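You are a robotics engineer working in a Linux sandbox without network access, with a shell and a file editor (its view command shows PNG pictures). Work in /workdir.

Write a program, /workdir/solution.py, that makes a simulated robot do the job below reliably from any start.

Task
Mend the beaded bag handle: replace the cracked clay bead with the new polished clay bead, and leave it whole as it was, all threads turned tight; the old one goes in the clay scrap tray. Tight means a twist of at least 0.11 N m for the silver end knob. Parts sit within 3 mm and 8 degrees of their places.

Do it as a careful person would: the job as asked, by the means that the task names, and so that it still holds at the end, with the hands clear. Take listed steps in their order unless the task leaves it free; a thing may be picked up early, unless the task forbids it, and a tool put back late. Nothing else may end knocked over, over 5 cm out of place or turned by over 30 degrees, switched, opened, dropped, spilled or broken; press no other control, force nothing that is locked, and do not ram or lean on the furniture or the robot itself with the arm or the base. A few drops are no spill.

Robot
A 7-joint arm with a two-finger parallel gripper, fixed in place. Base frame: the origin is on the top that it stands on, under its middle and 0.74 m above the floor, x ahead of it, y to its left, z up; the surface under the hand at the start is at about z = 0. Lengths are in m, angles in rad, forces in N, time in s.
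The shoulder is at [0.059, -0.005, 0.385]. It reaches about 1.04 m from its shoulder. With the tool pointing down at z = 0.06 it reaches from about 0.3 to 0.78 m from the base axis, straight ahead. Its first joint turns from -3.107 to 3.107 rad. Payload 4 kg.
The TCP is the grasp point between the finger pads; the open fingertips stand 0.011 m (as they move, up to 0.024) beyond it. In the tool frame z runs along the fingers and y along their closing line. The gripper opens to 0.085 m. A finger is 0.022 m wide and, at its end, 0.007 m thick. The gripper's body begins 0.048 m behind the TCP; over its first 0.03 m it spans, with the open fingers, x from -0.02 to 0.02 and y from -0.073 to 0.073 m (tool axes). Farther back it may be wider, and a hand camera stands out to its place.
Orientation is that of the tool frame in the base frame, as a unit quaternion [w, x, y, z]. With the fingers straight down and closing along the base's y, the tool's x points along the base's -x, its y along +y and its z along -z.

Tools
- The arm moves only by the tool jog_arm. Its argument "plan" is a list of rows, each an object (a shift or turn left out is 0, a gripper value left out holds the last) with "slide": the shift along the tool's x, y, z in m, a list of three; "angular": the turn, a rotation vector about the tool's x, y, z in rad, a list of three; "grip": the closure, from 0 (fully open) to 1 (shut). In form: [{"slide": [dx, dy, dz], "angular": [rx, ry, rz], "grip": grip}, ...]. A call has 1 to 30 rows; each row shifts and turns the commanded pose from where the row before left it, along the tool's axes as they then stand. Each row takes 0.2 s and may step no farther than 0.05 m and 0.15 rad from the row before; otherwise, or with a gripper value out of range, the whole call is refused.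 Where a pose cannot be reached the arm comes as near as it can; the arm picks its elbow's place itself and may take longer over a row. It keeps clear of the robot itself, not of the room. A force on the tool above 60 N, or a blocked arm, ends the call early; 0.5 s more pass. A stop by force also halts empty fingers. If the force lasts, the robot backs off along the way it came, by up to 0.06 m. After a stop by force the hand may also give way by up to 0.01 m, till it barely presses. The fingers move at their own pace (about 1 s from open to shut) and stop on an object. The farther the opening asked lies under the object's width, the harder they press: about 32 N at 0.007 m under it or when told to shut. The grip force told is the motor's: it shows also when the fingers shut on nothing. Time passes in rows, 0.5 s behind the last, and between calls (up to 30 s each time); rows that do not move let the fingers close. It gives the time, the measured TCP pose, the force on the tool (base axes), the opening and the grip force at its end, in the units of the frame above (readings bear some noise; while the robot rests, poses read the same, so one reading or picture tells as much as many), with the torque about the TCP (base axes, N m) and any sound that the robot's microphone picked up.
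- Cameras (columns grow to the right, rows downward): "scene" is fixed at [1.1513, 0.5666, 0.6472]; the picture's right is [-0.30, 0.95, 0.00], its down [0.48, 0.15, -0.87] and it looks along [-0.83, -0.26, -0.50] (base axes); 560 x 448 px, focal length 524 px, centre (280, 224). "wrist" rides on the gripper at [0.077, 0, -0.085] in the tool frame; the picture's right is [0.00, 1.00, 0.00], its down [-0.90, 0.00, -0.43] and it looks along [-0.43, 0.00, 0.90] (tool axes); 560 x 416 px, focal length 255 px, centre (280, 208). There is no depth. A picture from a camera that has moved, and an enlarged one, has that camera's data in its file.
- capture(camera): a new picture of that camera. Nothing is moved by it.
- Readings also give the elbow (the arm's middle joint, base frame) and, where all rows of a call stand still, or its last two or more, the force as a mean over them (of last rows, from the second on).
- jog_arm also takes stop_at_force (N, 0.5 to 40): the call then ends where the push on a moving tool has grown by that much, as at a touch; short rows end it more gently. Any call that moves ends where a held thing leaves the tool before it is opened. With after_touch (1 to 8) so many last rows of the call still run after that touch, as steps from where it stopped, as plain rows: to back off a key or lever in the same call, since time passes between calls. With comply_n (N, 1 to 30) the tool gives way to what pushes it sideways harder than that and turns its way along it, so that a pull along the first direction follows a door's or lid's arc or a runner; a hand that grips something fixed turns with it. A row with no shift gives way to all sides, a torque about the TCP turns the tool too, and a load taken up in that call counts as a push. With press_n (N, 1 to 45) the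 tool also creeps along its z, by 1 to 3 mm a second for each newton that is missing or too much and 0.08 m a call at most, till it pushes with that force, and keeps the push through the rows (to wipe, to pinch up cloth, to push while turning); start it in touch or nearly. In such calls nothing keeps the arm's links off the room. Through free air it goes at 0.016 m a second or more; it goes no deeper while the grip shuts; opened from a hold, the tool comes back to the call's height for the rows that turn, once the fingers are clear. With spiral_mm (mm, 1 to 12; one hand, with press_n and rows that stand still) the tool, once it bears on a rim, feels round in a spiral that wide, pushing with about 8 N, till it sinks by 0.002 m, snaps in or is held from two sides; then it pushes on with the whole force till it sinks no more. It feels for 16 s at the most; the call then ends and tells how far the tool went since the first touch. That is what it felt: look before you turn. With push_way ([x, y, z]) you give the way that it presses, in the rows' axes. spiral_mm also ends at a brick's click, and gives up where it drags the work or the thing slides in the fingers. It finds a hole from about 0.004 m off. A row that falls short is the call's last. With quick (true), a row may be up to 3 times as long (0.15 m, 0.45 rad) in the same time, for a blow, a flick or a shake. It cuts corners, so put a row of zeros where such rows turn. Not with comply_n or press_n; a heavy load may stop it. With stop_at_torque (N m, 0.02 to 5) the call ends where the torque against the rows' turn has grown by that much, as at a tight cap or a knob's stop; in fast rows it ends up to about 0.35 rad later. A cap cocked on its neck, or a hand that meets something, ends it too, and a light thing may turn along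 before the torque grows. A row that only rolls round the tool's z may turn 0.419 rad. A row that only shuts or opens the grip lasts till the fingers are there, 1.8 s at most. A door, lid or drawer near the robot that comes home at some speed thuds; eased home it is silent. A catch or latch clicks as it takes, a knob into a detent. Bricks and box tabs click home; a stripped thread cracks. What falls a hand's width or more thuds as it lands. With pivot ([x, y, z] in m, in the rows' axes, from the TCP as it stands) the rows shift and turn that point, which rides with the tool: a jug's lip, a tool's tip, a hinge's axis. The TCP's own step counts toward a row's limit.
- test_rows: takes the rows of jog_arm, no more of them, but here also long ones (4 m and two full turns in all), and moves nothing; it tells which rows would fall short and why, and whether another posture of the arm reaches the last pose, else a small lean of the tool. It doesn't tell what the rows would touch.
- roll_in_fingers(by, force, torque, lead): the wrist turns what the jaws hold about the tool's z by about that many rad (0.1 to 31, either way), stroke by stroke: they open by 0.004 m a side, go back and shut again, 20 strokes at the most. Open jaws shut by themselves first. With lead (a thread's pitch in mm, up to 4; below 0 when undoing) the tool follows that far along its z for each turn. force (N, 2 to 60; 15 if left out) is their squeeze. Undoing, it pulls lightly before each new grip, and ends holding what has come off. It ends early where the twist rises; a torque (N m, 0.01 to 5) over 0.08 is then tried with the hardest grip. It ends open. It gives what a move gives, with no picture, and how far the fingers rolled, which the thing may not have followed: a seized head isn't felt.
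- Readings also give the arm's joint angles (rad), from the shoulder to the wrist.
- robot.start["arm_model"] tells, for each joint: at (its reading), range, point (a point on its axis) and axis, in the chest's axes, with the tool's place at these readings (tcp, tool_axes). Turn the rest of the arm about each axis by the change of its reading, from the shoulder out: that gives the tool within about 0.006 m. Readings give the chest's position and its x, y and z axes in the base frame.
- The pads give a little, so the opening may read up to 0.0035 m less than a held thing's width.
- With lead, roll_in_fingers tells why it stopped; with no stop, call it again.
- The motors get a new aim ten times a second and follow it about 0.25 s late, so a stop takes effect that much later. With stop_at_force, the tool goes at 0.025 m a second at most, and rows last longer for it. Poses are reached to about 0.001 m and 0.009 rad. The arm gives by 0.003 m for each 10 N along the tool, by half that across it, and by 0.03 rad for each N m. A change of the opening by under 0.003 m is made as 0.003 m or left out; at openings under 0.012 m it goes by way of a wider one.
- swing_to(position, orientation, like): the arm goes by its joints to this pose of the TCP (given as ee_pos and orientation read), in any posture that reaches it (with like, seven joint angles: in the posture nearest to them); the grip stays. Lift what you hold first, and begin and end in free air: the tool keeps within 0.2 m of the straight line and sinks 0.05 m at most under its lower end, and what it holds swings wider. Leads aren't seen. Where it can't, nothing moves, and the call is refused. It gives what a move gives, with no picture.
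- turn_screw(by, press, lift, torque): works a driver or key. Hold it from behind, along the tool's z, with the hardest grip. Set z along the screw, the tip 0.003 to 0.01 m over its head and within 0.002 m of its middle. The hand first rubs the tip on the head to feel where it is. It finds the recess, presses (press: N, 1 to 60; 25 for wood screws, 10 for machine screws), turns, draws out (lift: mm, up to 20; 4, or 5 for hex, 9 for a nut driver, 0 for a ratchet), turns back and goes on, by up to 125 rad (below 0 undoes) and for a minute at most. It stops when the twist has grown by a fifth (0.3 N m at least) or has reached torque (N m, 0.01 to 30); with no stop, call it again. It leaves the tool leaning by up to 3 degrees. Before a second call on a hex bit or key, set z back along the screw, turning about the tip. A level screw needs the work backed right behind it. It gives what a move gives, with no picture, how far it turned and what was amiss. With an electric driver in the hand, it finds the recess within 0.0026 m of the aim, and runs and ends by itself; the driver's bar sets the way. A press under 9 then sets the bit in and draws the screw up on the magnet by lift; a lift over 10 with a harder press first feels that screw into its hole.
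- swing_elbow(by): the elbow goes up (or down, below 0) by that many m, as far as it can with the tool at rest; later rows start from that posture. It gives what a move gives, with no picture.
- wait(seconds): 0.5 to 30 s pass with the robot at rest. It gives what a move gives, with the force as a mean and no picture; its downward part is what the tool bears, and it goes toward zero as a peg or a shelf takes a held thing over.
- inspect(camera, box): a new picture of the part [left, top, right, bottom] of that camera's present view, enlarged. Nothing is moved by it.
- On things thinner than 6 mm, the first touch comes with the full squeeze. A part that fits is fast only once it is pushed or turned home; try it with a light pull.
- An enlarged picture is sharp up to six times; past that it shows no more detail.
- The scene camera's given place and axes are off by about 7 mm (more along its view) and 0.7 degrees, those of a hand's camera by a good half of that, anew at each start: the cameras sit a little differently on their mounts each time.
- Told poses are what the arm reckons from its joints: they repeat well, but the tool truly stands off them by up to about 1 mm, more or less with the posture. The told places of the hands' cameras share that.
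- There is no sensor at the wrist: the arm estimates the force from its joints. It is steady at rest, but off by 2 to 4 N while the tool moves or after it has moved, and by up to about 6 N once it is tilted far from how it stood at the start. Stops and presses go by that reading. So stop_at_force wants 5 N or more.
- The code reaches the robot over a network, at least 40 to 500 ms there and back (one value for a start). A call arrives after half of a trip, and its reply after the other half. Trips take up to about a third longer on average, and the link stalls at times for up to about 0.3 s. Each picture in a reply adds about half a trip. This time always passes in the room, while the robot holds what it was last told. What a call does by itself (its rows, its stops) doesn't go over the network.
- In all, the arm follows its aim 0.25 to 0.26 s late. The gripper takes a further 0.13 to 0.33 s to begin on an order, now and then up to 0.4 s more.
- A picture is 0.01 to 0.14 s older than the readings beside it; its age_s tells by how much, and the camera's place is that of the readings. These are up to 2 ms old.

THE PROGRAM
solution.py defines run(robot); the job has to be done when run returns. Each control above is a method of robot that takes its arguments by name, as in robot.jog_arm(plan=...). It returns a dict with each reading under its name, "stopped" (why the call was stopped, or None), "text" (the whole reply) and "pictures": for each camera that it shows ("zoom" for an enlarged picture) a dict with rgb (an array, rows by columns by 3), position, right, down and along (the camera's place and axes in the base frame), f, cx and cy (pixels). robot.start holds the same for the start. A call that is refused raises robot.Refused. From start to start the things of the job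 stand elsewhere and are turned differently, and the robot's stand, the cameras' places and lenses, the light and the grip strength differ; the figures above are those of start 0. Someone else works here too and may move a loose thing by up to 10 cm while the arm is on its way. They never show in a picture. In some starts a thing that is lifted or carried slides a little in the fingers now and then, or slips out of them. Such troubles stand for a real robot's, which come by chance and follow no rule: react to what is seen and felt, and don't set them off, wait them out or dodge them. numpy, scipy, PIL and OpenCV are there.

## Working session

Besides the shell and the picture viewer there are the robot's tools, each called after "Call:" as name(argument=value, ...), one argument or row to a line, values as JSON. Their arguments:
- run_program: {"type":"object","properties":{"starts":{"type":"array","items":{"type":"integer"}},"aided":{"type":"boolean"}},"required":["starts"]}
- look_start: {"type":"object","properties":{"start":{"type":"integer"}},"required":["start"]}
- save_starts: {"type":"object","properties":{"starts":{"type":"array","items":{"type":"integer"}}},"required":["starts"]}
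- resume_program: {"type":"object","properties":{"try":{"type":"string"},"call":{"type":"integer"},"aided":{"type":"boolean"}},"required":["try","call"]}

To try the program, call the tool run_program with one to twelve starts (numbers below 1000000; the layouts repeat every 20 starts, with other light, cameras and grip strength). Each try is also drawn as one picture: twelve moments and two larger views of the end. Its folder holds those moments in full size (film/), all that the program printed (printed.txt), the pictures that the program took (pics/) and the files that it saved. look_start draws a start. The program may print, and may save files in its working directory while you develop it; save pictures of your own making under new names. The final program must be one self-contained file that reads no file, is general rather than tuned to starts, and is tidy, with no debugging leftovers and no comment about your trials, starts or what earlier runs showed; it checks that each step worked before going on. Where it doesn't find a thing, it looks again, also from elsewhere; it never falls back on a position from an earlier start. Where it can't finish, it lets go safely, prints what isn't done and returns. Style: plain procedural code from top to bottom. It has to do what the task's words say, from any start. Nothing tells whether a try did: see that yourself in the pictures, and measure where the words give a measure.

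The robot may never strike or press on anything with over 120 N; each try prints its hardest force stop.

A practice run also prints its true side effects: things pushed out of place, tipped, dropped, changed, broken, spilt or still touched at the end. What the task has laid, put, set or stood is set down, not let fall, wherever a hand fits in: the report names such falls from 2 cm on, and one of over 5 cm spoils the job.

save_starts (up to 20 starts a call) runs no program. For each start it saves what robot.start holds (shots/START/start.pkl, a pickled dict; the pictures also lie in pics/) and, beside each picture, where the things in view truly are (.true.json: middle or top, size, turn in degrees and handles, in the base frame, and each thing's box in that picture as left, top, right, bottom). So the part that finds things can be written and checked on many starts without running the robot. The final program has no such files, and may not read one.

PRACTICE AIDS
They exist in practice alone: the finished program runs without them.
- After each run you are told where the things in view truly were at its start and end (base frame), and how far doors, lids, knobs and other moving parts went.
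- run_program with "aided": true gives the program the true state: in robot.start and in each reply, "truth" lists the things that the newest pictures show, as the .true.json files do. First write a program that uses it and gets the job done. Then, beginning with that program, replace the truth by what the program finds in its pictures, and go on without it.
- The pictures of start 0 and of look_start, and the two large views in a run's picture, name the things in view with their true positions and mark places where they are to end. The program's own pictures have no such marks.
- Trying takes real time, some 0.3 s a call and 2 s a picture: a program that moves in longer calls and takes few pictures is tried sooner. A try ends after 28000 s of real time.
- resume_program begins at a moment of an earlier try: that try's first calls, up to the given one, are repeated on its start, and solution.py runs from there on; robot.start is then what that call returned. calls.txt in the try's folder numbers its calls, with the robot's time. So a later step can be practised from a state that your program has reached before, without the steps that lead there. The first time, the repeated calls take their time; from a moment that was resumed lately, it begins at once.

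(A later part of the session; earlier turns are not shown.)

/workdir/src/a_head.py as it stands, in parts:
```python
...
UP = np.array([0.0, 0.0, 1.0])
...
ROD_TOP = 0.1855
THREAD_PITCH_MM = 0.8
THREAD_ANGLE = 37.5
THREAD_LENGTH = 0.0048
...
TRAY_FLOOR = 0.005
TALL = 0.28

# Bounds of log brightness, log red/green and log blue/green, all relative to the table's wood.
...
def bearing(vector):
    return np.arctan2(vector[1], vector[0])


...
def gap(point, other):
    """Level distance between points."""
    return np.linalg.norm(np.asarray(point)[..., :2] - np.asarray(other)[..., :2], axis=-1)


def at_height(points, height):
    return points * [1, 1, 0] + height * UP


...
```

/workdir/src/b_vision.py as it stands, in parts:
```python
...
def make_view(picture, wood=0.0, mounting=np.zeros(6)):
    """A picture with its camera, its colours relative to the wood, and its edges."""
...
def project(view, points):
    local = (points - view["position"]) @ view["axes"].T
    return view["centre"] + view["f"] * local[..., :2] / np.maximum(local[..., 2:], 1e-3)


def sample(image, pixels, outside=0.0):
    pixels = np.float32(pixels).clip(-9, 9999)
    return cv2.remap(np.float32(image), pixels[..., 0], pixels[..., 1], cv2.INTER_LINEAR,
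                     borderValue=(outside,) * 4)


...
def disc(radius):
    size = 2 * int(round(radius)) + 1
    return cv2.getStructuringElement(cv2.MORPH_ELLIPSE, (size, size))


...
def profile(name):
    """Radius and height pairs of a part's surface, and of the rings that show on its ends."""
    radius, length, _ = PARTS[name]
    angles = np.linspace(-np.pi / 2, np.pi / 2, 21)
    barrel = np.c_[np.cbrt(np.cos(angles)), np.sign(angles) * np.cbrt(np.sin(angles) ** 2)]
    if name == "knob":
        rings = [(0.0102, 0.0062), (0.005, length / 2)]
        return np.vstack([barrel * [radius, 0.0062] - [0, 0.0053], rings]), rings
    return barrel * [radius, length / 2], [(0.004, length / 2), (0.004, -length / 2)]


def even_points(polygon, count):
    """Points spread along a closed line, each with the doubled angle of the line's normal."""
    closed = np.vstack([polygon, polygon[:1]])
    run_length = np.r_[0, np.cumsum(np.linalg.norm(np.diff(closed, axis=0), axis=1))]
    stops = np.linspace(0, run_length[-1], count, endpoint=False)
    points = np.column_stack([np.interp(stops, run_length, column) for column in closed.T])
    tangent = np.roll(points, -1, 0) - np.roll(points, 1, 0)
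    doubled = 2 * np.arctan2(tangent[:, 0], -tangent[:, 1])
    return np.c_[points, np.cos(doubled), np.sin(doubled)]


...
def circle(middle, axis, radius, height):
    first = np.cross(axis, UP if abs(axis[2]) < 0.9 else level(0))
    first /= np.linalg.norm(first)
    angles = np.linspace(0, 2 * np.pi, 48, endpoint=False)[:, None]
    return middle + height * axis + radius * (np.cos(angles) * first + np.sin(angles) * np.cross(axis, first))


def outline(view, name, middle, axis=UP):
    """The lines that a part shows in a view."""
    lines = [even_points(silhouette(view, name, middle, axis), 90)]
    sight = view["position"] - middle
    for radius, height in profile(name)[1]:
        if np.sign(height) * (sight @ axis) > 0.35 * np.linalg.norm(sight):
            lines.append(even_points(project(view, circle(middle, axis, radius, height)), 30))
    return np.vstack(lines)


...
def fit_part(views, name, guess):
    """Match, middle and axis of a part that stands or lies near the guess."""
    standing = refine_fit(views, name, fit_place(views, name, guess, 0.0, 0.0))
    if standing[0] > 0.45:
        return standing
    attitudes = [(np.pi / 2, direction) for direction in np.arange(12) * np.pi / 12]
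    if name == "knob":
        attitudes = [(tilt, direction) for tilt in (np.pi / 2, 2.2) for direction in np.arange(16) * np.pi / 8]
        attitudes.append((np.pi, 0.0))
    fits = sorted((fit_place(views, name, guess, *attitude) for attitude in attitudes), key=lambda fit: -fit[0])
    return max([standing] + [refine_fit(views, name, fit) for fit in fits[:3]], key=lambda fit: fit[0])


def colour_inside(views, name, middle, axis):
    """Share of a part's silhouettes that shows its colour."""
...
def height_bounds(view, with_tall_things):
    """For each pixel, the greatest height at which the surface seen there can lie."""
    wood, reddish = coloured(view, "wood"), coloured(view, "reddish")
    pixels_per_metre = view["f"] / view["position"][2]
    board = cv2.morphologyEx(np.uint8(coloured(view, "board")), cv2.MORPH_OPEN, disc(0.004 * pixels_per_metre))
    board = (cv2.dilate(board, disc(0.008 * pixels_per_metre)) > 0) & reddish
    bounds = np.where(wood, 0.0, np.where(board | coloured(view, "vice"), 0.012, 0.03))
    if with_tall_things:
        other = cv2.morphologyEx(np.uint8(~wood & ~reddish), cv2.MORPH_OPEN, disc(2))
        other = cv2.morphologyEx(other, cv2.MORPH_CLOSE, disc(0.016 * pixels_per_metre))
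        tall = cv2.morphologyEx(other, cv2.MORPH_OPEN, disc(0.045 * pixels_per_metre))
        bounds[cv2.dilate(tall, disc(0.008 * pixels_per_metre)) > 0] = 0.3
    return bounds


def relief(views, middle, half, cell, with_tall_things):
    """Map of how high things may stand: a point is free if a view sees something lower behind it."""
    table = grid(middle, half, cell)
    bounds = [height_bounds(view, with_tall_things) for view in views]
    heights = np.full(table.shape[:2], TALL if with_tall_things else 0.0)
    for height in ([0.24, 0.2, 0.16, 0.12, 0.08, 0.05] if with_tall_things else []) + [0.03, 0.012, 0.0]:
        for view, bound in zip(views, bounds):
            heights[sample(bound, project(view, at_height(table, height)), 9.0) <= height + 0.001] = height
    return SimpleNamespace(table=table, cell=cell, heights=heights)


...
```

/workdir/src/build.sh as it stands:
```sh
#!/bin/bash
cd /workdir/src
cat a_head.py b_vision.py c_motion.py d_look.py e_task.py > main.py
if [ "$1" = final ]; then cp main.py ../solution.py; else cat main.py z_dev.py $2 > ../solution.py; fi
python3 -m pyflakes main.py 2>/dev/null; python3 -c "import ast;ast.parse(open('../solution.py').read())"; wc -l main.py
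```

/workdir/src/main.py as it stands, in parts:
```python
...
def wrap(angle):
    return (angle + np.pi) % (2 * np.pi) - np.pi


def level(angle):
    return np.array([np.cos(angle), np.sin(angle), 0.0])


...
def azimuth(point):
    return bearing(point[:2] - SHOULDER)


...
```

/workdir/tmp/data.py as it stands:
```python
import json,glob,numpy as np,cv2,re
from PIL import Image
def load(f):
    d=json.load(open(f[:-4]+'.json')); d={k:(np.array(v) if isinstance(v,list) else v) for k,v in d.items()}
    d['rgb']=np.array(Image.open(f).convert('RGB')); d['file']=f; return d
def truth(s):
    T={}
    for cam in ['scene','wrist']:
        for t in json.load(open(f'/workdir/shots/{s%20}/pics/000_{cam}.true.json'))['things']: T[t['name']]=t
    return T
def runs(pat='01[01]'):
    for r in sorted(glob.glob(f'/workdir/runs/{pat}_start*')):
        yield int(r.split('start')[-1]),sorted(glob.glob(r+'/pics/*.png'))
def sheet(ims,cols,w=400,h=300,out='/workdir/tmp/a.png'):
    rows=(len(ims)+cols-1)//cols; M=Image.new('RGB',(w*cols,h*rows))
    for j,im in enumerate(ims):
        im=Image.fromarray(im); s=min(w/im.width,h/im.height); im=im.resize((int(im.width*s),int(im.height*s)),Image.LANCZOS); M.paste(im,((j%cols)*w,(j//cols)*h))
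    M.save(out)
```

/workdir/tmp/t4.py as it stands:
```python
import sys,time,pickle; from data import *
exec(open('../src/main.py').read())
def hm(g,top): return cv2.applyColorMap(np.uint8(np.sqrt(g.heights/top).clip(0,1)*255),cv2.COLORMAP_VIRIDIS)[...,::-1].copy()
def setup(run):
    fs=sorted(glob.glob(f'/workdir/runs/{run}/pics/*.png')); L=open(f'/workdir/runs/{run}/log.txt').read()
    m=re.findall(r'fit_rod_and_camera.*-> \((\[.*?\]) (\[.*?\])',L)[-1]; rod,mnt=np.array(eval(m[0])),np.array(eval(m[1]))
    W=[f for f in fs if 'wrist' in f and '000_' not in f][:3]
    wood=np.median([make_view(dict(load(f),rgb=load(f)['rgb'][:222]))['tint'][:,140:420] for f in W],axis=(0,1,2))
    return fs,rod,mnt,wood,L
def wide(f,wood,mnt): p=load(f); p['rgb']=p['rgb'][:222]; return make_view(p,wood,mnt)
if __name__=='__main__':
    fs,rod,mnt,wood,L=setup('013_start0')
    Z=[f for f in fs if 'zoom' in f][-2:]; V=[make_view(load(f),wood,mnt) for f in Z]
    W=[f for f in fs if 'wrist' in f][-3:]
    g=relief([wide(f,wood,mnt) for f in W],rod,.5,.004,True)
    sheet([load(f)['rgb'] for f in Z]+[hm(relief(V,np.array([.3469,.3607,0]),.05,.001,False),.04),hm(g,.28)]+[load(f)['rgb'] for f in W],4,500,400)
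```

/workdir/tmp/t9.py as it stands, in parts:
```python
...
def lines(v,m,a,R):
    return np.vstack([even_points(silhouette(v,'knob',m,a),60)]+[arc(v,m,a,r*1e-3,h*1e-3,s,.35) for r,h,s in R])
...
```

View /workdir/tmp/a.png

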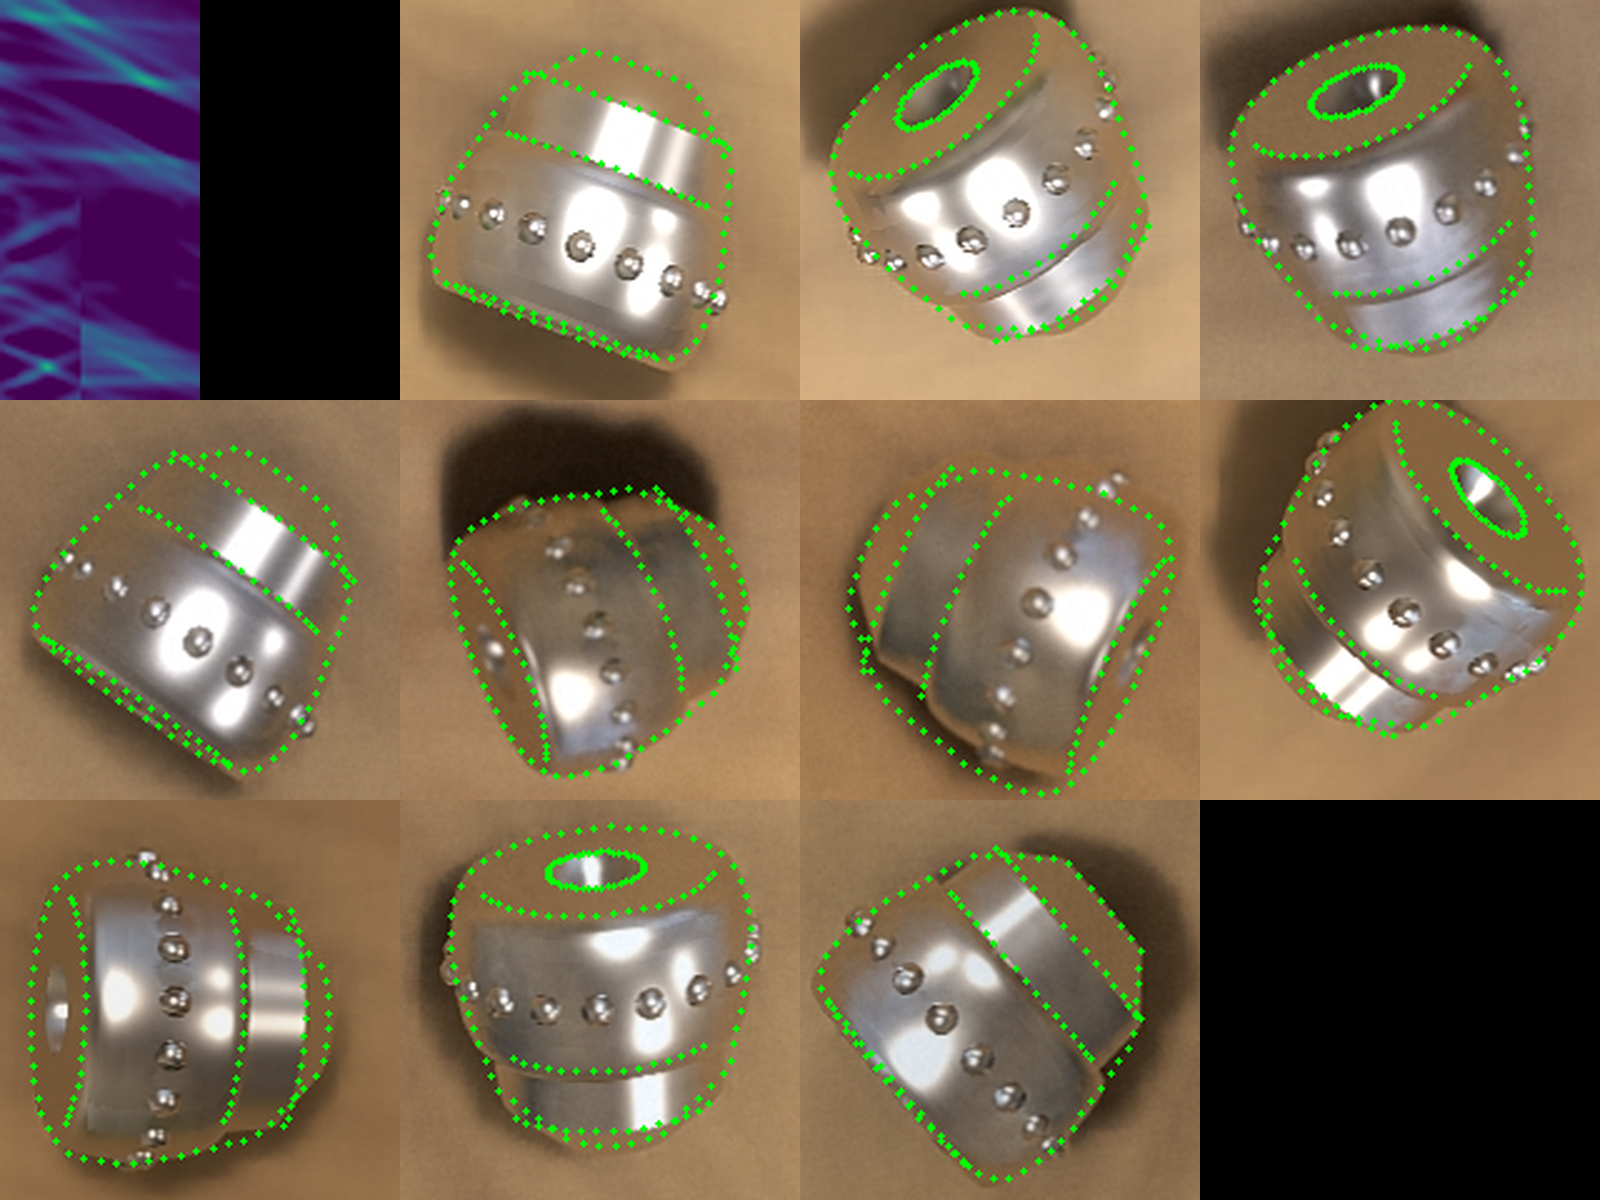

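```bash
cd /workdir/tmp && cat > t10.py <<'EOF'
from t4 import *
fs=sorted(glob.glob(f'/workdir/runs/{sys.argv[1]}/pics/*.json'))
for f in fs[:int(sys.argv[2])]:
    if 'scene' in f: continue
    d=json.load(open(f)); r=np.array(d['right']); p=np.array(d['position'])
    h=np.arctan2(r[0],-r[1]); tcp=p-0.077*level(h)
    print(f[-14:-5],'turn %.2f'%wrap(h-azimuth(tcp)),np.round(tcp,3),end=' | ')
EOF
python3 t10.py 014_start4 50; echo; python3 - <<'EOF'
import pickle
s=pickle.load(open('/workdir/shots/4/start.pkl','rb'))
print(s['arm_model']); print(s['joint angles'])
EOF
sed -n 60,82p ../runs/014_start4/calls.txt | tr '\n' ';'; grep -a -E " c(5[0-9]|6[0-9]|7[0-9]) " ../runs/014_start4/log.txt | grep -v TRUE| cut -c1-260
```

```text
000_wrist turn -2.63 [ 0.414 -0.199  0.503] | 005_wrist turn -2.10 [0.486 0.149 0.505] | 009_wrist turn 0.00 [0.486 0.148 0.506] | 013_wrist turn 2.10 [0.486 0.15  0.505] | /016_zoom turn 1.93 [0.503 0.134 0.335] | /020_zoom turn 0.53 [0.445 0.163 0.335] | /023_zoom turn -0.61 [0.479 0.149 0.335] | /027_zoom turn -1.97 [0.443 0.16  0.335] | /031_zoom turn 0.84 [0.446 0.195 0.335] | /035_zoom turn 2.70 [0.445 0.195 0.335] | 073_wrist turn -2.10 [0.499 0.145 0.506] | 076_wrist turn 0.00 [0.5   0.145 0.505] | 079_wrist turn 0.86 [0.499 0.146 0.504] | /086_zoom turn 1.25 [0.42  0.146 0.334] | /089_zoom turn -0.98 [0.473 0.069 0.334] | /092_zoom turn -1.10 [0.709 0.205 0.333] | /096_zoom turn 0.29 [0.709 0.206 0.333] | /104_zoom turn 0.35 [0.693 0.212 0.343] | /110_zoom turn -1.10 [0.529 0.319 0.335] | 115_wrist turn -2.10 [0.546 0.351 0.505] | 118_wrist turn -0.00 [0.547 0.351 0.505] | 121_wrist turn 0.39 [0.547 0.351 0.504] | /128_zoom turn 0.86 [0.554 0.151 0.336] | /132_zoom turn -1.35 [0.553 0.151 0.337] | /137_zoom turn -2.70 [0.508 0.104 0.334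] | /141_zoom turn -0.50 [0.509 0.103 0.334] | /144_zoom turn -1.10 [0.718 0.173 0.335] | /147_zoom turn 0.30 [0.717 0.173 0.334] | 153_wrist turn 0.36 [0.704 0.165 0.347] | 156_wrist turn 0.00 [0.66  0.005 0.505] | 160_wrist turn -2.09 [0.659 0.006 0.505] | /163_zoom turn -1.10 [0.454 0.435 0.335] | /166_zoom turn 0.65 [0.455 0.436 0.335] | /172_zoom turn 0.64 [0.456 0.436 0.335] | /176_zoom turn -1.09 [0.46  0.549 0.334] | /179_zoom turn -2.70 [0.492 0.107 0.335] | /182_zoom turn -0.93 [0.493 0.107 0.335] | 185_wrist turn -2.10 [ 0.413 -0.056  0.505] | 188_wrist turn 0.00 [ 0.414 -0.057  0.506] | 192_wrist turn 1.14 [ 0.414 -0.056  0.506] | /198_zoom turn 1.15 [ 0.418 -0.05   0.499] | /201_zoom turn -0.02 [0.504 0.188 0.335] | /204_zoom turn -2.32 [0.443 0.141 0.334] | /209_zoom turn 1.19 [0.442 0.142 0.335] | /215_zoom turn 0.85 [0.532 0.225 0.335] | /218_zoom turn -1.09 [0.504 0.252 0.334] | 221_wrist turn -2.10 [0.309 0.254 0.505] | 224_wrist turn 0.00 [0.31  0.254 0.505] | 
{'at': [-0.1686, 0.24417, 0.45379, 1.55701, -0.10838, 1.36555, -2.50821], 'range': [[-3.05433, 3.05433], [-2.19911, 2.19911], [-3.05433, 3.05433], [0.03491, 2.53073], [-3.05433, 3.05433], [-2.04204, 2.04204], [-3.05433, 3.05433]], 'point': [[0.06, 0.0, -0.1283], [0.0591, -0.0053, 0.0], [0.1082, -0.0201, 0.2042], [0.1619, -0.0235, 0.4076], [0.3301, -0.1389, 0.3645], [0.4138, -0.2001, 0.3429], [0.4139, -0.2, 0.1754]], 'axis': [[0.0, 0.0, 1.0], [0.1678, 0.9858, 0.0], [-0.2383, 0.0406, -0.9703], [0.5701, 0.8147, -0.1059], [-0.7895, 0.5789, 0.2039], [0.5914, 0.8064, 0.0], [0.0001, 0.0, 1.0]], 'slides': [False, False, False, False, False, False, False], 'tcp': [0.4139, -0.2, 0.0334], 'tool_axes': [[-1.0, -0.0006, 0.0001], [-0.0006, 1.0, 0.0], [-0.0001, 0.0, -1.0]]}
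[-0.169, 0.244, 0.454, 1.557, -0.108, 1.365, -2.508]
60 304.7 s jog_arm;61 304.9 s capture;62 307.4 s jog_arm;63 308.3 s jog_arm;64 308.5 s capture;65 310.6 s jog_arm;66 311.5 s jog_arm;67 312.4 s jog_arm;68 313.3 s jog_arm;69 314.2 s jog_arm;70 314.5 s inspect;71 319.1 s jog_arm;72 320.1 s jog_arm;73 320.3 s inspect;74 323.8 s jog_arm;75 324.7 s jog_arm;76 324.9 s inspect;77 328.5 s jog_arm;78 329.4 s jog_arm;79 329.6 s inspect;80 331.9 s jog_arm;81 332.8 s jog_arm;82 333.7 s jog_arm; 280.5 c50 pick_up(knob) -> None | p[0.5004,0.1458,0.2506] w0.0249 f[-1.1,-1.6,-0.8]
 293.9 c55 DROPPED knob | p[0.5725,0.0478,0.2497] w0.0356 f[-1.,-0.9,-1.1]
 308.3 c64 survey([0.5,0.1447,0.]) -> ({} {} {}) | p[0.4985,0.1459,0.4197] w0.0356 f[0.4,-1.5,-0.2]
 308.3 c64 candidates(knob) -> ([0.473,0.0697,0.016] [0.8334,0.2468,0.016] [0.5292,0.3197,0.016]) | p[0.4985,0.1459,0.4197] w0.0356 f[0.4,-1.5,-0.2]
 320.1 c73 fit_part(knob [0.473,0.0697,0.016]) -> (0.275 [0.4733,0.072,0.0163] [-0.0016,-1.,0.]) | p[0.4732,0.069,0.2492] w0.0356 f[0.6,-0.7,0.5]
 320.1 c73 examine(knob [0.473,0.0697,0.016]) -> None | p[0.4732,0.069,0.2492] w0.0356 f[0.6,-0.7,0.5]
 329.4 c79 fit_part(knob [0.8334,0.2468,0.016]) -> (0.189 [0.8308,0.2476,0.0249] [-0.8075,0.0398,-0.5885]) | p[0.7078,0.2061,0.2486] w0.0356 f[-1.,-0.6,-1.2]
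 329.4 c79 examine(knob [0.8334,0.2468,0.016]) -> None | p[0.7078,0.2061,0.2486] w0.0356 f[-1.,-0.6,-1.2]
```

```bash
cd /workdir/tmp && for r in 013_start9 013_start19 014_start2 014_start7; do echo "== $r"; python3 t10.py $r 34 | sed -E 's/\[[^]]*\]//g; s/ +/ /g'; echo; done; grep -a -h "short" ../runs/01[34]*/log.txt | cut -c1-230 | head -20; tail -12 ../runs/014_start6/log.txt | cut -c1-220
```

```text
== 013_start9
000_wrist turn 2.66 | 004_wrist turn 2.10 | 008_wrist turn 0.00 | 012_wrist turn -2.10 | /015_zoom turn -1.97 | /019_zoom turn -0.62 | /023_zoom turn 0.52 | /026_zoom turn 1.93 | /030_zoom turn 1.93 | /034_zoom turn 0.52 | /037_zoom turn -0.62 | /041_zoom turn -1.97 | /045_zoom turn -1.10 | /049_zoom turn 1.10 | 086_wrist turn 2.10 | 089_wrist turn 0.01 | 093_wrist turn -2.10 | /096_zoom turn -1.10 | /099_zoom turn 1.09 | 172_wrist turn -1.10 | 176_wrist turn 1.10 | /185_zoom turn -1.10 | /188_zoom turn 1.09 | 192_wrist turn 1.09 | 195_wrist turn -1.10 | /198_zoom turn -1.10 | /201_zoom turn 1.09 | /217_zoom turn -1.10 | /220_zoom turn 1.10 | /238_zoom turn -1.11 | /241_zoom turn 1.09 | /258_zoom turn 1.09 | 
== 013_start19
000_wrist turn -1.53 | 004_wrist turn -2.10 | 008_wrist turn 0.00 | 012_wrist turn 2.10 | /015_zoom turn 1.93 | /019_zoom turn 0.53 | /022_zoom turn -0.62 | /026_zoom turn -1.97 | /029_zoom turn -1.10 | /033_zoom turn 1.10 | 126_wrist turn -1.10 | 129_wrist turn 1.10 | /139_zoom turn 1.10 | /142_zoom turn -1.09 | 145_wrist turn -1.09 | 149_wrist turn 1.10 | /152_zoom turn 1.11 | /155_zoom turn -1.08 | /172_zoom turn -1.09 | /176_zoom turn 1.10 | /193_zoom turn -1.09 | /196_zoom turn 1.10 | /213_zoom turn -1.10 | /216_zoom turn 1.11 | /233_zoom turn -1.10 | /236_zoom turn 1.10 | /269_zoom turn -1.97 | /272_zoom turn -0.62 | /276_zoom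 turn 0.52 | /279_zoom turn 1.93 | 
== 014_start2
000_wrist turn 2.07 | 004_wrist turn 2.10 | 008_wrist turn 0.00 | 012_wrist turn -2.10 | /015_zoom turn -1.96 | /019_zoom turn -0.61 | /022_zoom turn 0.54 | /026_zoom turn 1.92 | /030_zoom turn 1.10 | /034_zoom turn -1.10 | 071_wrist turn 2.10 | 074_wrist turn 0.00 | 077_wrist turn -2.10 | /081_zoom turn -1.10 | /084_zoom turn 1.10 | /089_zoom turn 1.10 | /095_zoom turn -1.10 | /100_zoom turn -2.29 | /103_zoom turn -0.10 | 107_wrist turn -2.10 | 110_wrist turn 0.00 | 113_wrist turn 2.10 | /116_zoom turn 1.37 | /120_zoom turn -0.82 | /123_zoom turn -1.71 | /127_zoom turn 2.37 | /131_zoom turn 1.10 | /134_zoom turn -1.10 | 137_wrist turn -2.10 | 140_wrist turn 0.00 | 144_wrist turn 2.11 | /147_zoom turn 1.10 | 
== 014_start7
000_wrist turn 1.98 | 004_wrist turn 2.10 | 008_wrist turn 0.01 | 012_wrist turn -2.10 | /016_zoom turn -1.96 | /019_zoom turn -0.62 | /023_zoom turn 0.54 | /027_zoom turn 1.92 | /031_zoom turn 1.10 | /035_zoom turn -1.09 | 074_wrist turn -2.10 | 077_wrist turn 0.00 | 081_wrist turn 0.51 | /086_zoom turn -0.16 | /090_zoom turn -2.36 | /093_zoom turn -2.35 | /096_zoom turn -0.15 | /099_zoom turn -0.93 | 1000_zoom turn 1.10 | 008_wrist turn 1.11 | 011_wrist turn 0.00 | 014_wrist turn -2.10 | 1018_zoom turn -1.10 | 1021_zoom turn 0.29 | 1029_zoom turn 0.50 | 1032_zoom turn -1.10 | 1037_zoom turn -1.10 | /103_zoom turn 0.52 | 1042_zoom turn 0.27 | 111_wrist turn 0.52 | 117_wrist turn 0.00 | 120_wrist turn -2.10 | 
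 460.8 c156 would fall short: row 7, 8, 9, 10 (row 7: joint 4 at its end (1 is at the shoulder); short by 0.007 m and 0.209 rad; no clear posture reaches the last pose from here; it does with the tool turned by [ | p[0.4434,0.0659
 460.8 c157 would fall short: row 7, 8, 9, 10 (row 7: joint 4 at its end (1 is at the shoulder); short by 0.011 m and 0.367 rad; another posture of the arm reaches the last pose) | p[0.4434,0.0659,0.251] w0.0310 f[1.4,-0.8,-0.3]
 460.8 c158 would fall short: row 7, 8, 9 (row 7: joint 4 at its end (1 is at the shoulder); short by 0.016 m and 0.436 rad; another posture of the arm reaches the last pose) | p[0.4434,0.0659,0.251] w0.0310 f[1.4,-0.8,-0.3]
 460.8 c159 would fall short: row 8, 9 (row 8: joint 4, 7 at its end (1 is at the shoulder); short by 0.114 m and 0.035 rad; another posture of the arm reaches the last pose) | p[0.4434,0.0659,0.251] w0.0310 f[1.4,-0.8,-0.3]
 460.8 c160 would fall short: row 8 (row 8: the arm would meet the robot's body; short by 0.063 m and 0.0 rad; another posture of the arm reaches the last pose) | p[0.4434,0.0659,0.251] w0.0310 f[1.4,-0.8,-0.3]
 460.8 c161 would fall short: row 8 (row 8: joint 4 at its end (1 is at the shoulder); short by 0.011 m and 0.436 rad; another posture of the arm reaches the last pose) | p[0.4434,0.0659,0.251] w0.0310 f[1.4,-0.8,-0.3]
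 460.8 c162 would fall short: row 8, 9, 10, 11 (row 8: joint 4 at its end (1 is at the shoulder); short by 0.012 m and 0.454 rad; another posture of the arm reaches the last pose) | p[0.4434,0.0659,0.251] w0.0310 f[1.4,-0.8,-0.3]
 467.9 c166 would fall short: row 3, 4, 5, 6 (row 3: joint 4, 7 at its end (1 is at the shoulder); short by 0.006 m and 0.279 rad; no clear posture reaches the last pose from here; it does with the tool turned by | p[0.3958,0.1801
 467.9 c167 would fall short: row 3, 4, 5, 6 (row 3: joint 4, 7 at its end (1 is at the shoulder); short by 0.008 m and 0.419 rad; another posture of the arm reaches the last pose) | p[0.3958,0.1801,0.1914] w0.0310 f[1.9,2.2,2.2]
 467.9 c168 would fall short: row 3, 4, 5 (row 3: joint 7 at its end (1 is at the shoulder); short by 0.009 m and 0.401 rad; another posture of the arm reaches the last pose) | p[0.3958,0.1801,0.1914] w0.0310 f[1.9,2.2,2.2]
 467.9 c169 would fall short: row 3, 4, 5 (row 3: joint 7 at its end (1 is at the shoulder); short by 0.004 m and 0.105 rad; another posture of the arm reaches the last pose) | p[0.3958,0.1801,0.1914] w0.0310 f[1.9,2.2,2.2]
 467.9 c170 would fall short: row 4 (row 4: the arm would meet the robot's body; short by 0.078 m and 0.0 rad; another posture of the arm reaches the last pose) | p[0.3958,0.1801,0.1914] w0.0310 f[1.9,2.2,2.2]
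 467.9 c171 would fall short: row 3, 4, 5, 6, 7, 8 (row 3: joint 4, 7 at its end (1 is at the shoulder); short by 0.004 m and 0.262 rad; another posture of the arm reaches the last pose) | p[0.3958,0.1801,0.1914] w0.0310 f[1.9,2.2
 467.9 c172 would fall short: row 3, 4, 5, 6, 7 (row 3: joint 4, 6, 7 at its end (1 is at the shoulder); short by 0.007 m and 0.332 rad; another posture of the arm reaches the last pose) | p[0.3958,0.1801,0.1914] w0.0310 f[1.9,2.2
 473.6 c177 would fall short: row 3, 4, 5, 6 (row 3: joint 4, 7 at its end (1 is at the shoulder); short by 0.006 m and 0.279 rad; no clear posture reaches the last pose from here; it does with the tool turned by | p[0.3938,0.1795
 473.6 c178 would fall short: row 3, 4, 5, 6 (row 3: joint 4, 7 at its end (1 is at the shoulder); short by 0.008 m and 0.436 rad; another posture of the arm reaches the last pose) | p[0.3938,0.1795,0.1907] w0.0310 f[0.8,2.3,0.1]
 473.6 c179 would fall short: row 3, 4, 5 (row 3: joint 7 at its end (1 is at the shoulder); short by 0.008 m and 0.401 rad; another posture of the arm reaches the last pose) | p[0.3938,0.1795,0.1907] w0.0310 f[0.8,2.3,0.1]
 473.6 c180 would fall short: row 3, 4, 5 (row 3: joint 7 at its end (1 is at the shoulder); short by 0.004 m and 0.105 rad; another posture of the arm reaches the last pose) | p[0.3938,0.1795,0.1907] w0.0310 f[0.8,2.3,0.1]
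 473.6 c181 would fall short: row 4 (row 4: the arm would meet the robot's body; short by 0.084 m and 0.0 rad; another posture of the arm reaches the last pose) | p[0.3938,0.1795,0.1907] w0.0310 f[0.8,2.3,0.1]
 473.6 c182 would fall short: row 3, 4, 5, 6, 7, 8 (row 3: joint 7 at its end (1 is at the shoulder); short by 0.005 m and 0.349 rad; another posture of the arm reaches the last pose) | p[0.3938,0.1795,0.1907] w0.0310 f[0.8,2.3,0.
  50.8 c36 close_on(knob [0.204,0.4505,0.2015,1.2613,0.]) -> True | p[0.204,0.4509,0.2015] w0.0243 f[-0.3,-0.1,0.]
 114.2 c39 roll_knob(0.000) -> ( 12.566) | p[0.2038,0.4507,0.2043] w0.0373 f[0.2,1.,-0.9]
 182.4 c42 roll_knob(0.002) -> ( 12.566) | p[0.2037,0.4511,0.207] w0.0375 f[-0.9,-1.1,-1.4]
 250.5 c45 roll_knob(0.003) -> ( 12.566) | p[0.2037,0.4509,0.2063] w0.0359 f[0.,-0.4,-0.6]
 257.2 c48 STOP roll_in_fingers it has come off its thread and is still held | p[0.2036,0.4512,0.2062] w0.0413 f[-0.8,-0.3,-0.9]
 267.9 c48 roll_knob(0.005) -> (it has come off its thread and is still held 3.665) | p[0.2044,0.4502,0.2115] w0.0243 f[-1.6,0.6,-0.4]
 270.0 c50 pick_up(knob) -> None | p[0.2044,0.4502,0.2509] w0.0243 f[-0.1,0.2,-0.9]
 280.7 c55 in_reach([0.3,0.3785,0.0255,1.0056,-0.]) -> True | p[0.2995,0.3807,0.2404] w0.0243 f[2.6,-0.8,-2.9]
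 280.7 c55 best_pose(knob) -> [0.3,0.3785,0.0255,1.0056,-0.] | p[0.2995,0.3807,0.2404] w0.0243 f[2.6,-0.8,-2.9]
 289.7 c59 feel_to([0.3,0.3785,0.0175,1.0056,-0.]) -> True | p[0.3007,0.3781,0.0262] w0.0243 f[-1.4,1.2,-1.1]
 289.7 c59 set_down() !! TypeError("can't multiply sequence by non-int of type 'list'") | p[0.3007,0.3781,0.0262] w0.0243 f[-1.4,1.2,-1.1]
 289.7 c59 persist(knob) !! TypeError("can't multiply sequence by non-int of type 'list'") | p[0.3007,0.3781,0.0262] w0.0243 f[-1.4,1.2,-1.1]
```

```bash
cd /workdir && grep -a -E "TRUE|DROPPED|STOP|SOUND" runs/014_start7/log.txt | sed -E 's/\| p.*//' | awk '{k=$0; sub(/^ *[0-9.]+ c[0-9]+ /,"",k); if(k!=p) print; p=k}' | head -20; cat runs/014_start7/printed.txt | head; python3 - <<'EOF'
import json
for s in (7,):
    T={}
    for cam in ['scene','wrist']:
        for t in json.load(open(f'/workdir/shots/{s}/pics/000_{cam}.true.json'))['things']: T[t['name']]=t
    for t in T.values(): print(t['name'],t.get('centre',t.get('top')))
EOF
```

```text
  20.8 c13 TRUE polished cla [0.192, 0.635, 0.013] t0 
 274.1 c48 STOP roll_in_fingers it has come off its thread and is still held 
 301.9 c55 DROPPED knob 
 328.5 c69 TRUE polished cla [0.192, 0.635, 0.013] t0; silver end k [0.284, 0.543, 0.011] t99 
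 403.4 c114 TRUE polished cla [0.192, 0.635, 0.013] t0; silver end k [0.284, 0.543, 0.011] t99; thread spool [-0.253, 0.19, 0.023] t0; thread spool [-0.265, 0.13, 0.023] t0 
 410.5 c118 TRUE polished cla [0.192, 0.635, 0.013] t0; silver end k [0.284, 0.543, 0.011] t99; thread spool [-0.253, 0.19, 0.023] t0; thread spool [-0.265, 0.13, 0.023] t0; thread spool [-0.253, 0.07, 0.023] t0 
 453.0 c142 TRUE polished cla [0.192, 0.635, 0.013] t0; silver end k [0.284, 0.543, 0.011] t99 
 468.1 c151 TRUE polished cla [0.192, 0.635, 0.013] t0; silver end k [0.284, 0.543, 0.011] t99; thread spool [-0.253, 0.19, 0.023] t0 
 479.6 c157 TRUE polished cla [0.192, 0.635, 0.013] t0; silver end k [0.284, 0.543, 0.011] t99 
 518.9 c180 STOP jog_arm stopped in row 4: the held thing left the tool; the commanded pose is now the measured one 
 526.3 c183 TRUE polished cla [0.192, 0.635, 0.013] t0; silver end k [0.284, 0.543, 0.011] t99 
 548.7 c199 STOP jog_arm stopped in row 1: the held thing left the tool; the commanded pose is now the measured one 
 557.1 c204 TRUE polished cla [0.192, 0.635, 0.013] t0; silver end k [0.284, 0.543, 0.011] t99 
 934.4 c435 STOP jog_arm stopped in row 3: the held thing left the tool; the commanded pose is now the measured one 
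 937.0 c436 STOP jog_arm stopped in row 4: the held thing left the tool; the commanded pose is now the measured one 
 940.1 c438 TRUE polished cla [0.192, 0.635, 0.013] t0; silver end k [0.284, 0.543, 0.011] t99 
 940.1 c439 STOP jog_arm stopped in row 1: the held thing left the tool; the commanded pose is now the measured one 
 950.0 c443 TRUE polished cla [0.207, 0.64, 0.013] t0; silver end k [0.284, 0.543, 0.011] t99 
1007.8 c475 TRUE polished cla [0.207, 0.64, 0.013] t0; silver end k [0.284, 0.543, 0.011] t99; thread spool [-0.253, 0.19, 0.023] t0 
1040.4 c495 TRUE polished cla [0.207, 0.64, 0.013] t0; silver end k [0.284, 0.543, 0.011] t99 
The knob: dropped on purpose.
The knob: it is nowhere to be seen.
The knob: it is nowhere to be seen.
The knob: it is nowhere to be seen.
The knob: it is nowhere to be seen.
The knob: it is nowhere to be seen.
Stopped: the knob gave trouble 6 times over.
Not done: take off the knob, take off the amber bead, take off the turquoise bead, take off the spacer, scrap the cracked bead, put on the polished bead, put on the spacer, put on the turquoise bead, put on the amber bead, put on the knob, tighten the knob
amber bead [0.205, 0.55, 0.168]
turquoise bead [0.205, 0.55, 0.15]
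polished clay bead [0.192, 0.635, 0.013]
silver spacer bead [0.205, 0.55, 0.134]
silver end knob [0.205, 0.55, 0.187]
cracked clay bead [0.205, 0.55, 0.116]
handle scrap [0.205, 0.79, 0.005]
```

```bash
cd /workdir && grep -a -E " c(17[5-9]|18[0-3]|199|43[0-9]|44[0-3]) " runs/014_start7/log.txt | grep -v TRUE | sed -E 's/the commanded.*one//' | cut -c1-210; cd tmp; python3 -c "
from data import *
r='/workdir/runs/014_start7/'
fs=sorted(glob.glob(r+'film/*'));print(fs[-3:])
sheet([load(r+'pics/000_scene.png')['rgb'],np.array(Image.open(fs[-1]).convert('RGB'))],2,700,560)
"
```

```text
 518.9 c180 STOP jog_arm stopped in row 4: the held thing left the tool;  | p[-0.0903,0.6621,0.2877] w0.0336 f[2.4,-8.1,48.]
 526.3 c183 fit_part(knob [-0.1053,0.7293,0.016]) -> (0.216 [-0.1179,0.7324,0.0248] [-0.7843,0.1964,-0.5885]) | p[-0.0886,0.6635,0.2505] w0.0448 f[1.7,0.7,5.7]
 526.3 c183 examine(knob [-0.1053,0.7293,0.016]) -> None | p[-0.0886,0.6635,0.2505] w0.0448 f[1.7,0.7,5.7]
 548.7 c199 STOP jog_arm stopped in row 1: the held thing left the tool;  | p[-0.0514,0.6704,0.2614] w0.0877 f[3.4,-4.6,17.6]
 934.4 c435 STOP jog_arm stopped in row 3: the held thing left the tool;  | p[-0.0698,0.6685,0.2604] w0.0880 f[2.4,-3.7,13.2]
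 937.0 c436 STOP jog_arm stopped in row 4: the held thing left the tool;  | p[-0.0693,0.6694,0.2602] w0.0774 f[2.2,-1.6,6.1]
 940.1 c438 fit_part(knob [-0.0761,0.696,0.016]) -> (0.093 [-0.082,0.6965,0.0177] [-0.6258,0.7799,0.]) | p[-0.0726,0.6701,0.2677] w0.0461 f[0.2,-0.8,8.]
 940.1 c438 examine(knob [-0.0761,0.696,0.016]) -> None | p[-0.0726,0.6701,0.2677] w0.0461 f[0.2,-0.8,8.]
 940.1 c439 STOP jog_arm stopped in row 1: the held thing left the tool;  | p[-0.0726,0.6701,0.2677] w0.0461 f[0.2,-0.8,8.]
['/workdir/runs/014_start7/film/09_1406s.png', '/workdir/runs/014_start7/film/10_1642s.png', '/workdir/runs/014_start7/film/11_1890s.png']
```

View /workdir/tmp/a.png

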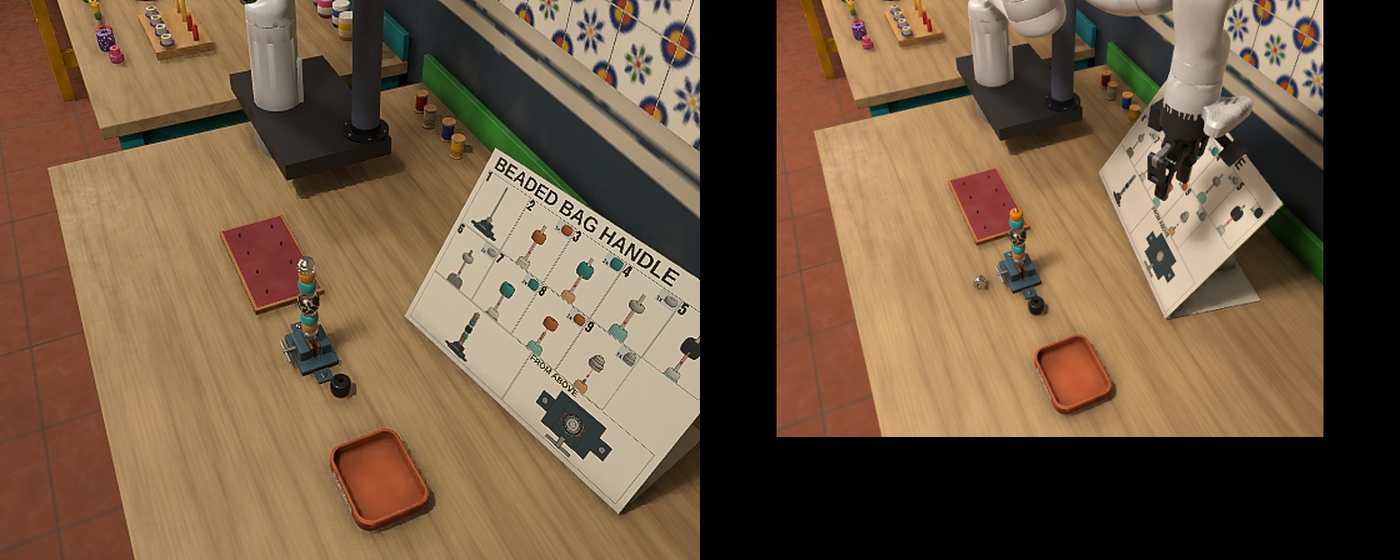

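```bash
cd /workdir/src && cp -r /workdir/src /workdir/tmp/src_bak1 && python3 - <<'EOF'
import re
def sub(f,a,b,n=1):
    s=open(f).read(); assert s.count(a)>=1,(f,a); assert n!=1 or s.count(a)==1,(f,a,s.count(a)); open(f,'w').write(s.replace(a,b))
sub('a_head.py','return points * [1, 1, 0] + height * UP','return np.asarray(points) * [1, 1, 0] + height * UP')
sub('a_head.py','''TALL = 0.28
''','''TALL = 0.28  # taken as the height of large things and of what has not been seen
LOW = 0.05
''')
sub('a_head.py','''THREAD_PITCH_MM = 0.8
''','''KNOB_COLLAR = [(0.0102, 0.007), (0.0105, 0.002)]  # radius and height of its two creases
THREAD_PITCH_MM = 0.8
''')
# knob model
sub('b_vision.py','''        rings = [(0.0102, 0.0062), (0.005, length / 2)]
        return np.vstack([barrel * [radius, 0.0062] - [0, 0.0053], rings]), rings
''','''        rings = [(0.0102, 0.0062), (0.005, length / 2), (0.004, -length / 2)]
        return np.vstack([barrel * [radius, 0.0062] - [0, 0.0053], rings]), rings
''')
sub('b_vision.py','''    sight = view["position"] - middle
    for radius, height in profile(name)[1]:
        if np.sign(height) * (sight @ axis) > 0.35 * np.linalg.norm(sight):
            lines.append(even_points(project(view, circle(middle, axis, radius, height)), 30))
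    return np.vstack(lines)
''','''    sight = (view["position"] - middle) / np.linalg.norm(view["position"] - middle)
    for radius, height in profile(name)[1]:
        if np.sign(height) * (sight @ axis) > 0.35:
            lines.append(even_points(project(view, circle(middle, axis, radius, height)), 30))
    for radius, height in KNOB_COLLAR if name == "knob" else []:
        facing = circle(0.0, axis, 1.0, 0.0) @ sight > 0.55
        lines.append(with_normals(project(view, circle(middle, axis, radius, height)))[facing].repeat(2, 0))
    return np.vstack(lines)
''')
sub('b_vision.py','''def even_points(polygon, count):
    """Points spread along a closed line, each with the doubled angle of the line's normal."""
    closed = np.vstack([polygon, polygon[:1]])
    run_length = np.r_[0, np.cumsum(np.linalg.norm(np.diff(closed, axis=0), axis=1))]
    stops = np.linspace(0, run_length[-1], count, endpoint=False)
    points = np.column_stack([np.interp(stops, run_length, column) for column in closed.T])
    tangent = np.roll(points, -1, 0) - np.roll(points, 1, 0)
    doubled = 2 * np.arctan2(tangent[:, 0], -tangent[:, 1])
    return np.c_[points, np.cos(doubled), np.sin(doubled)]
''','''def with_normals(points):
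    """The points of a closed line, each with the doubled angle of the line's normal."""
    tangent = np.roll(points, -1, 0) - np.roll(points, 1, 0)
    doubled = 2 * np.arctan2(tangent[:, 0], -tangent[:, 1])
    return np.c_[points, np.cos(doubled), np.sin(doubled)]


def even_points(polygon, count):
    closed = np.vstack([polygon, polygon[:1]])
    run_length = np.r_[0, np.cumsum(np.linalg.norm(np.diff(closed, axis=0), axis=1))]
    stops = np.linspace(0, run_length[-1], count, endpoint=False)
    return with_normals(np.column_stack([np.interp(stops, run_length, column) for column in closed.T]))
''')
sub('b_vision.py','''        attitudes = [(tilt, direction) for tilt in (np.pi / 2, 2.2) for direction in np.arange(16) * np.pi / 8]
''','''        attitudes = [(tilt, direction) for tilt in (1.82, 2.4) for direction in np.arange(24) * np.pi / 12]
''')
sub('b_vision.py','''        tall = cv2.morphologyEx(other, cv2.MORPH_OPEN, disc(0.045 * pixels_per_metre))
        bounds[cv2.dilate(tall, disc(0.008 * pixels_per_metre)) > 0] = 0.3
''','''        tall = cv2.morphologyEx(np.pad(other, 60, "edge"), cv2.MORPH_OPEN, disc(0.045 * pixels_per_metre))
        bounds[cv2.dilate(tall, disc(0.008 * pixels_per_metre))[60:-60, 60:-60] > 0] = TALL
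''')
sub('b_vision.py','''    return SimpleNamespace(table=table, cell=cell, heights=heights)
''','''    seen = np.any([sample(bound, project(view, table), -1.0) >= 0 for view, bound in zip(views, bounds)], 0)
    return SimpleNamespace(table=table, cell=cell, heights=heights, seen=seen)
''')
EOF
grep -n "def circle" -A6 b_vision.py; ./build.sh; cd ../tmp; cat > t11.py <<'EOF'
from t4 import *
from multiprocessing import Pool
def one(a):
    run,name,c,guess,Z,wood,mnt,true=a
    V=[make_view(load(f),wood,mnt) for f in Z]; t=time.time()
    m,p,ax=fit_part(V,name,guess); col=colour_inside(V,name,p,ax)
    return run,name,c,m,col,np.arccos(ax[2]),bearing(ax),(None if true is None else np.round((p-true)*1e3,1)),time.time()-t
jobs=[]
for run in ['014_start%d'%s for s in (2,3,4,5,7,8)]:
    fs,rod,mnt,wood,L=setup(run)
    Z=sorted([f for f in fs if 'zoom' in f],key=lambda f:int(f.split('/')[-1].split('_')[0]))[4:]
    tk=np.array(eval(re.findall(r'silver end k (\[.*?\])',L)[0]))
    E=re.findall(r' c(\d+) fit_part\((.*?) (\[.*?\])\)',L)
    for k,(c,name,g) in enumerate(E[:22]):
        g=np.array(eval(g))
        if name=='knob': jobs.append((run,name,c,g,Z[2*k:2*k+2],wood,mnt,tk if gap(g,tk)<.012 else None))
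with Pool(8) as P: R=P.map(one,jobs)
for r in R:
    if r[7] is not None: print('TRUE ',r[0],r[2],'m %.3f col %.2f tilt %.2f dir %.2f'%r[3:7],r[7],'%.1fs'%r[8])
F=[r for r in R if r[7] is None]; print(len(F),'false:')
for r in sorted(F,key=lambda r:-r[3])[:14]: print(r[0],r[2],'m %.3f col %.2f tilt %.2f'%r[3:6])
EOF
nproc; time python3 t11.py
```

```text
91:def circle(middle, axis, radius, height):
92-    first = np.cross(axis, UP if abs(axis[2]) < 0.9 else level(0))
93-    first /= np.linalg.norm(first)
94-    angles = np.linspace(0, 2 * np.pi, 48, endpoint=False)[:, None]
95-    return middle + height * axis + radius * (np.cos(angles) * first + np.sin(angles) * np.cross(axis, first))
96-
97-
1092 main.py
2
TRUE  014_start2 69 m 0.301 col 0.56 tilt 1.82 dir 0.14 [ 0.2  0.5 -1.5] 21.3s
TRUE  014_start2 204 m 0.308 col 0.53 tilt 1.82 dir 0.17 [ 0.3  0.6 -1.1] 17.7s
TRUE  014_start3 71 m 0.251 col 0.56 tilt 1.82 dir -0.59 [ 0.4 -1.2 -2.2] 19.1s
TRUE  014_start3 219 m 0.256 col 0.56 tilt 1.82 dir -0.54 [ 0.6 -0.9 -1.9] 19.0s
TRUE  014_start4 73 m 0.276 col 0.57 tilt 1.82 dir 0.29 [ 0.8 -1.3  1.1] 15.1s
TRUE  014_start4 258 m 0.273 col 0.58 tilt 1.82 dir 0.30 [ 1.  -1.2  0.6] 16.5s
TRUE  014_start5 70 m 0.325 col 0.56 tilt 1.82 dir -1.54 [-1.5  0.7  1.1] 17.0s
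TRUE  014_start7 72 m 0.333 col 0.64 tilt 1.82 dir -2.07 [ 0.4  0.1 -0.1] 16.3s
TRUE  014_start7 275 m 0.311 col 0.60 tilt 1.82 dir -2.04 [0.6 0.5 2. ] 11.5s
TRUE  014_start8 70 m 0.326 col 0.66 tilt 0.00 dir 0.00 [-0.4  0.1  0.2] 11.4s
76 false:
014_start4 302 m 0.280 col 0.27 tilt 1.82
014_start2 109 m 0.277 col 0.18 tilt 1.82
014_start2 87 m 0.274 col 0.29 tilt 1.82
014_start7 309 m 0.270 col 0.20 tilt 1.82
014_start4 160 m 0.260 col 0.24 tilt 1.82
014_start2 102 m 0.257 col 0.17 tilt 1.82
014_start2 243 m 0.255 col 0.16 tilt 1.82
014_start3 254 m 0.251 col 0.16 tilt 1.82
014_start2 258 m 0.245 col 0.32 tilt 1.82
014_start3 271 m 0.242 col 0.16 tilt 1.82
014_start3 77 m 0.239 col 0.28 tilt 1.82
014_start4 296 m 0.239 col 0.18 tilt 1.82
014_start4 113 m 0.236 col 0.18 tilt 1.82
014_start7 78 m 0.236 col 0.27 tilt 1.82
real	3m16.086s
user	6m16.260s
sys	0m7.097s
```

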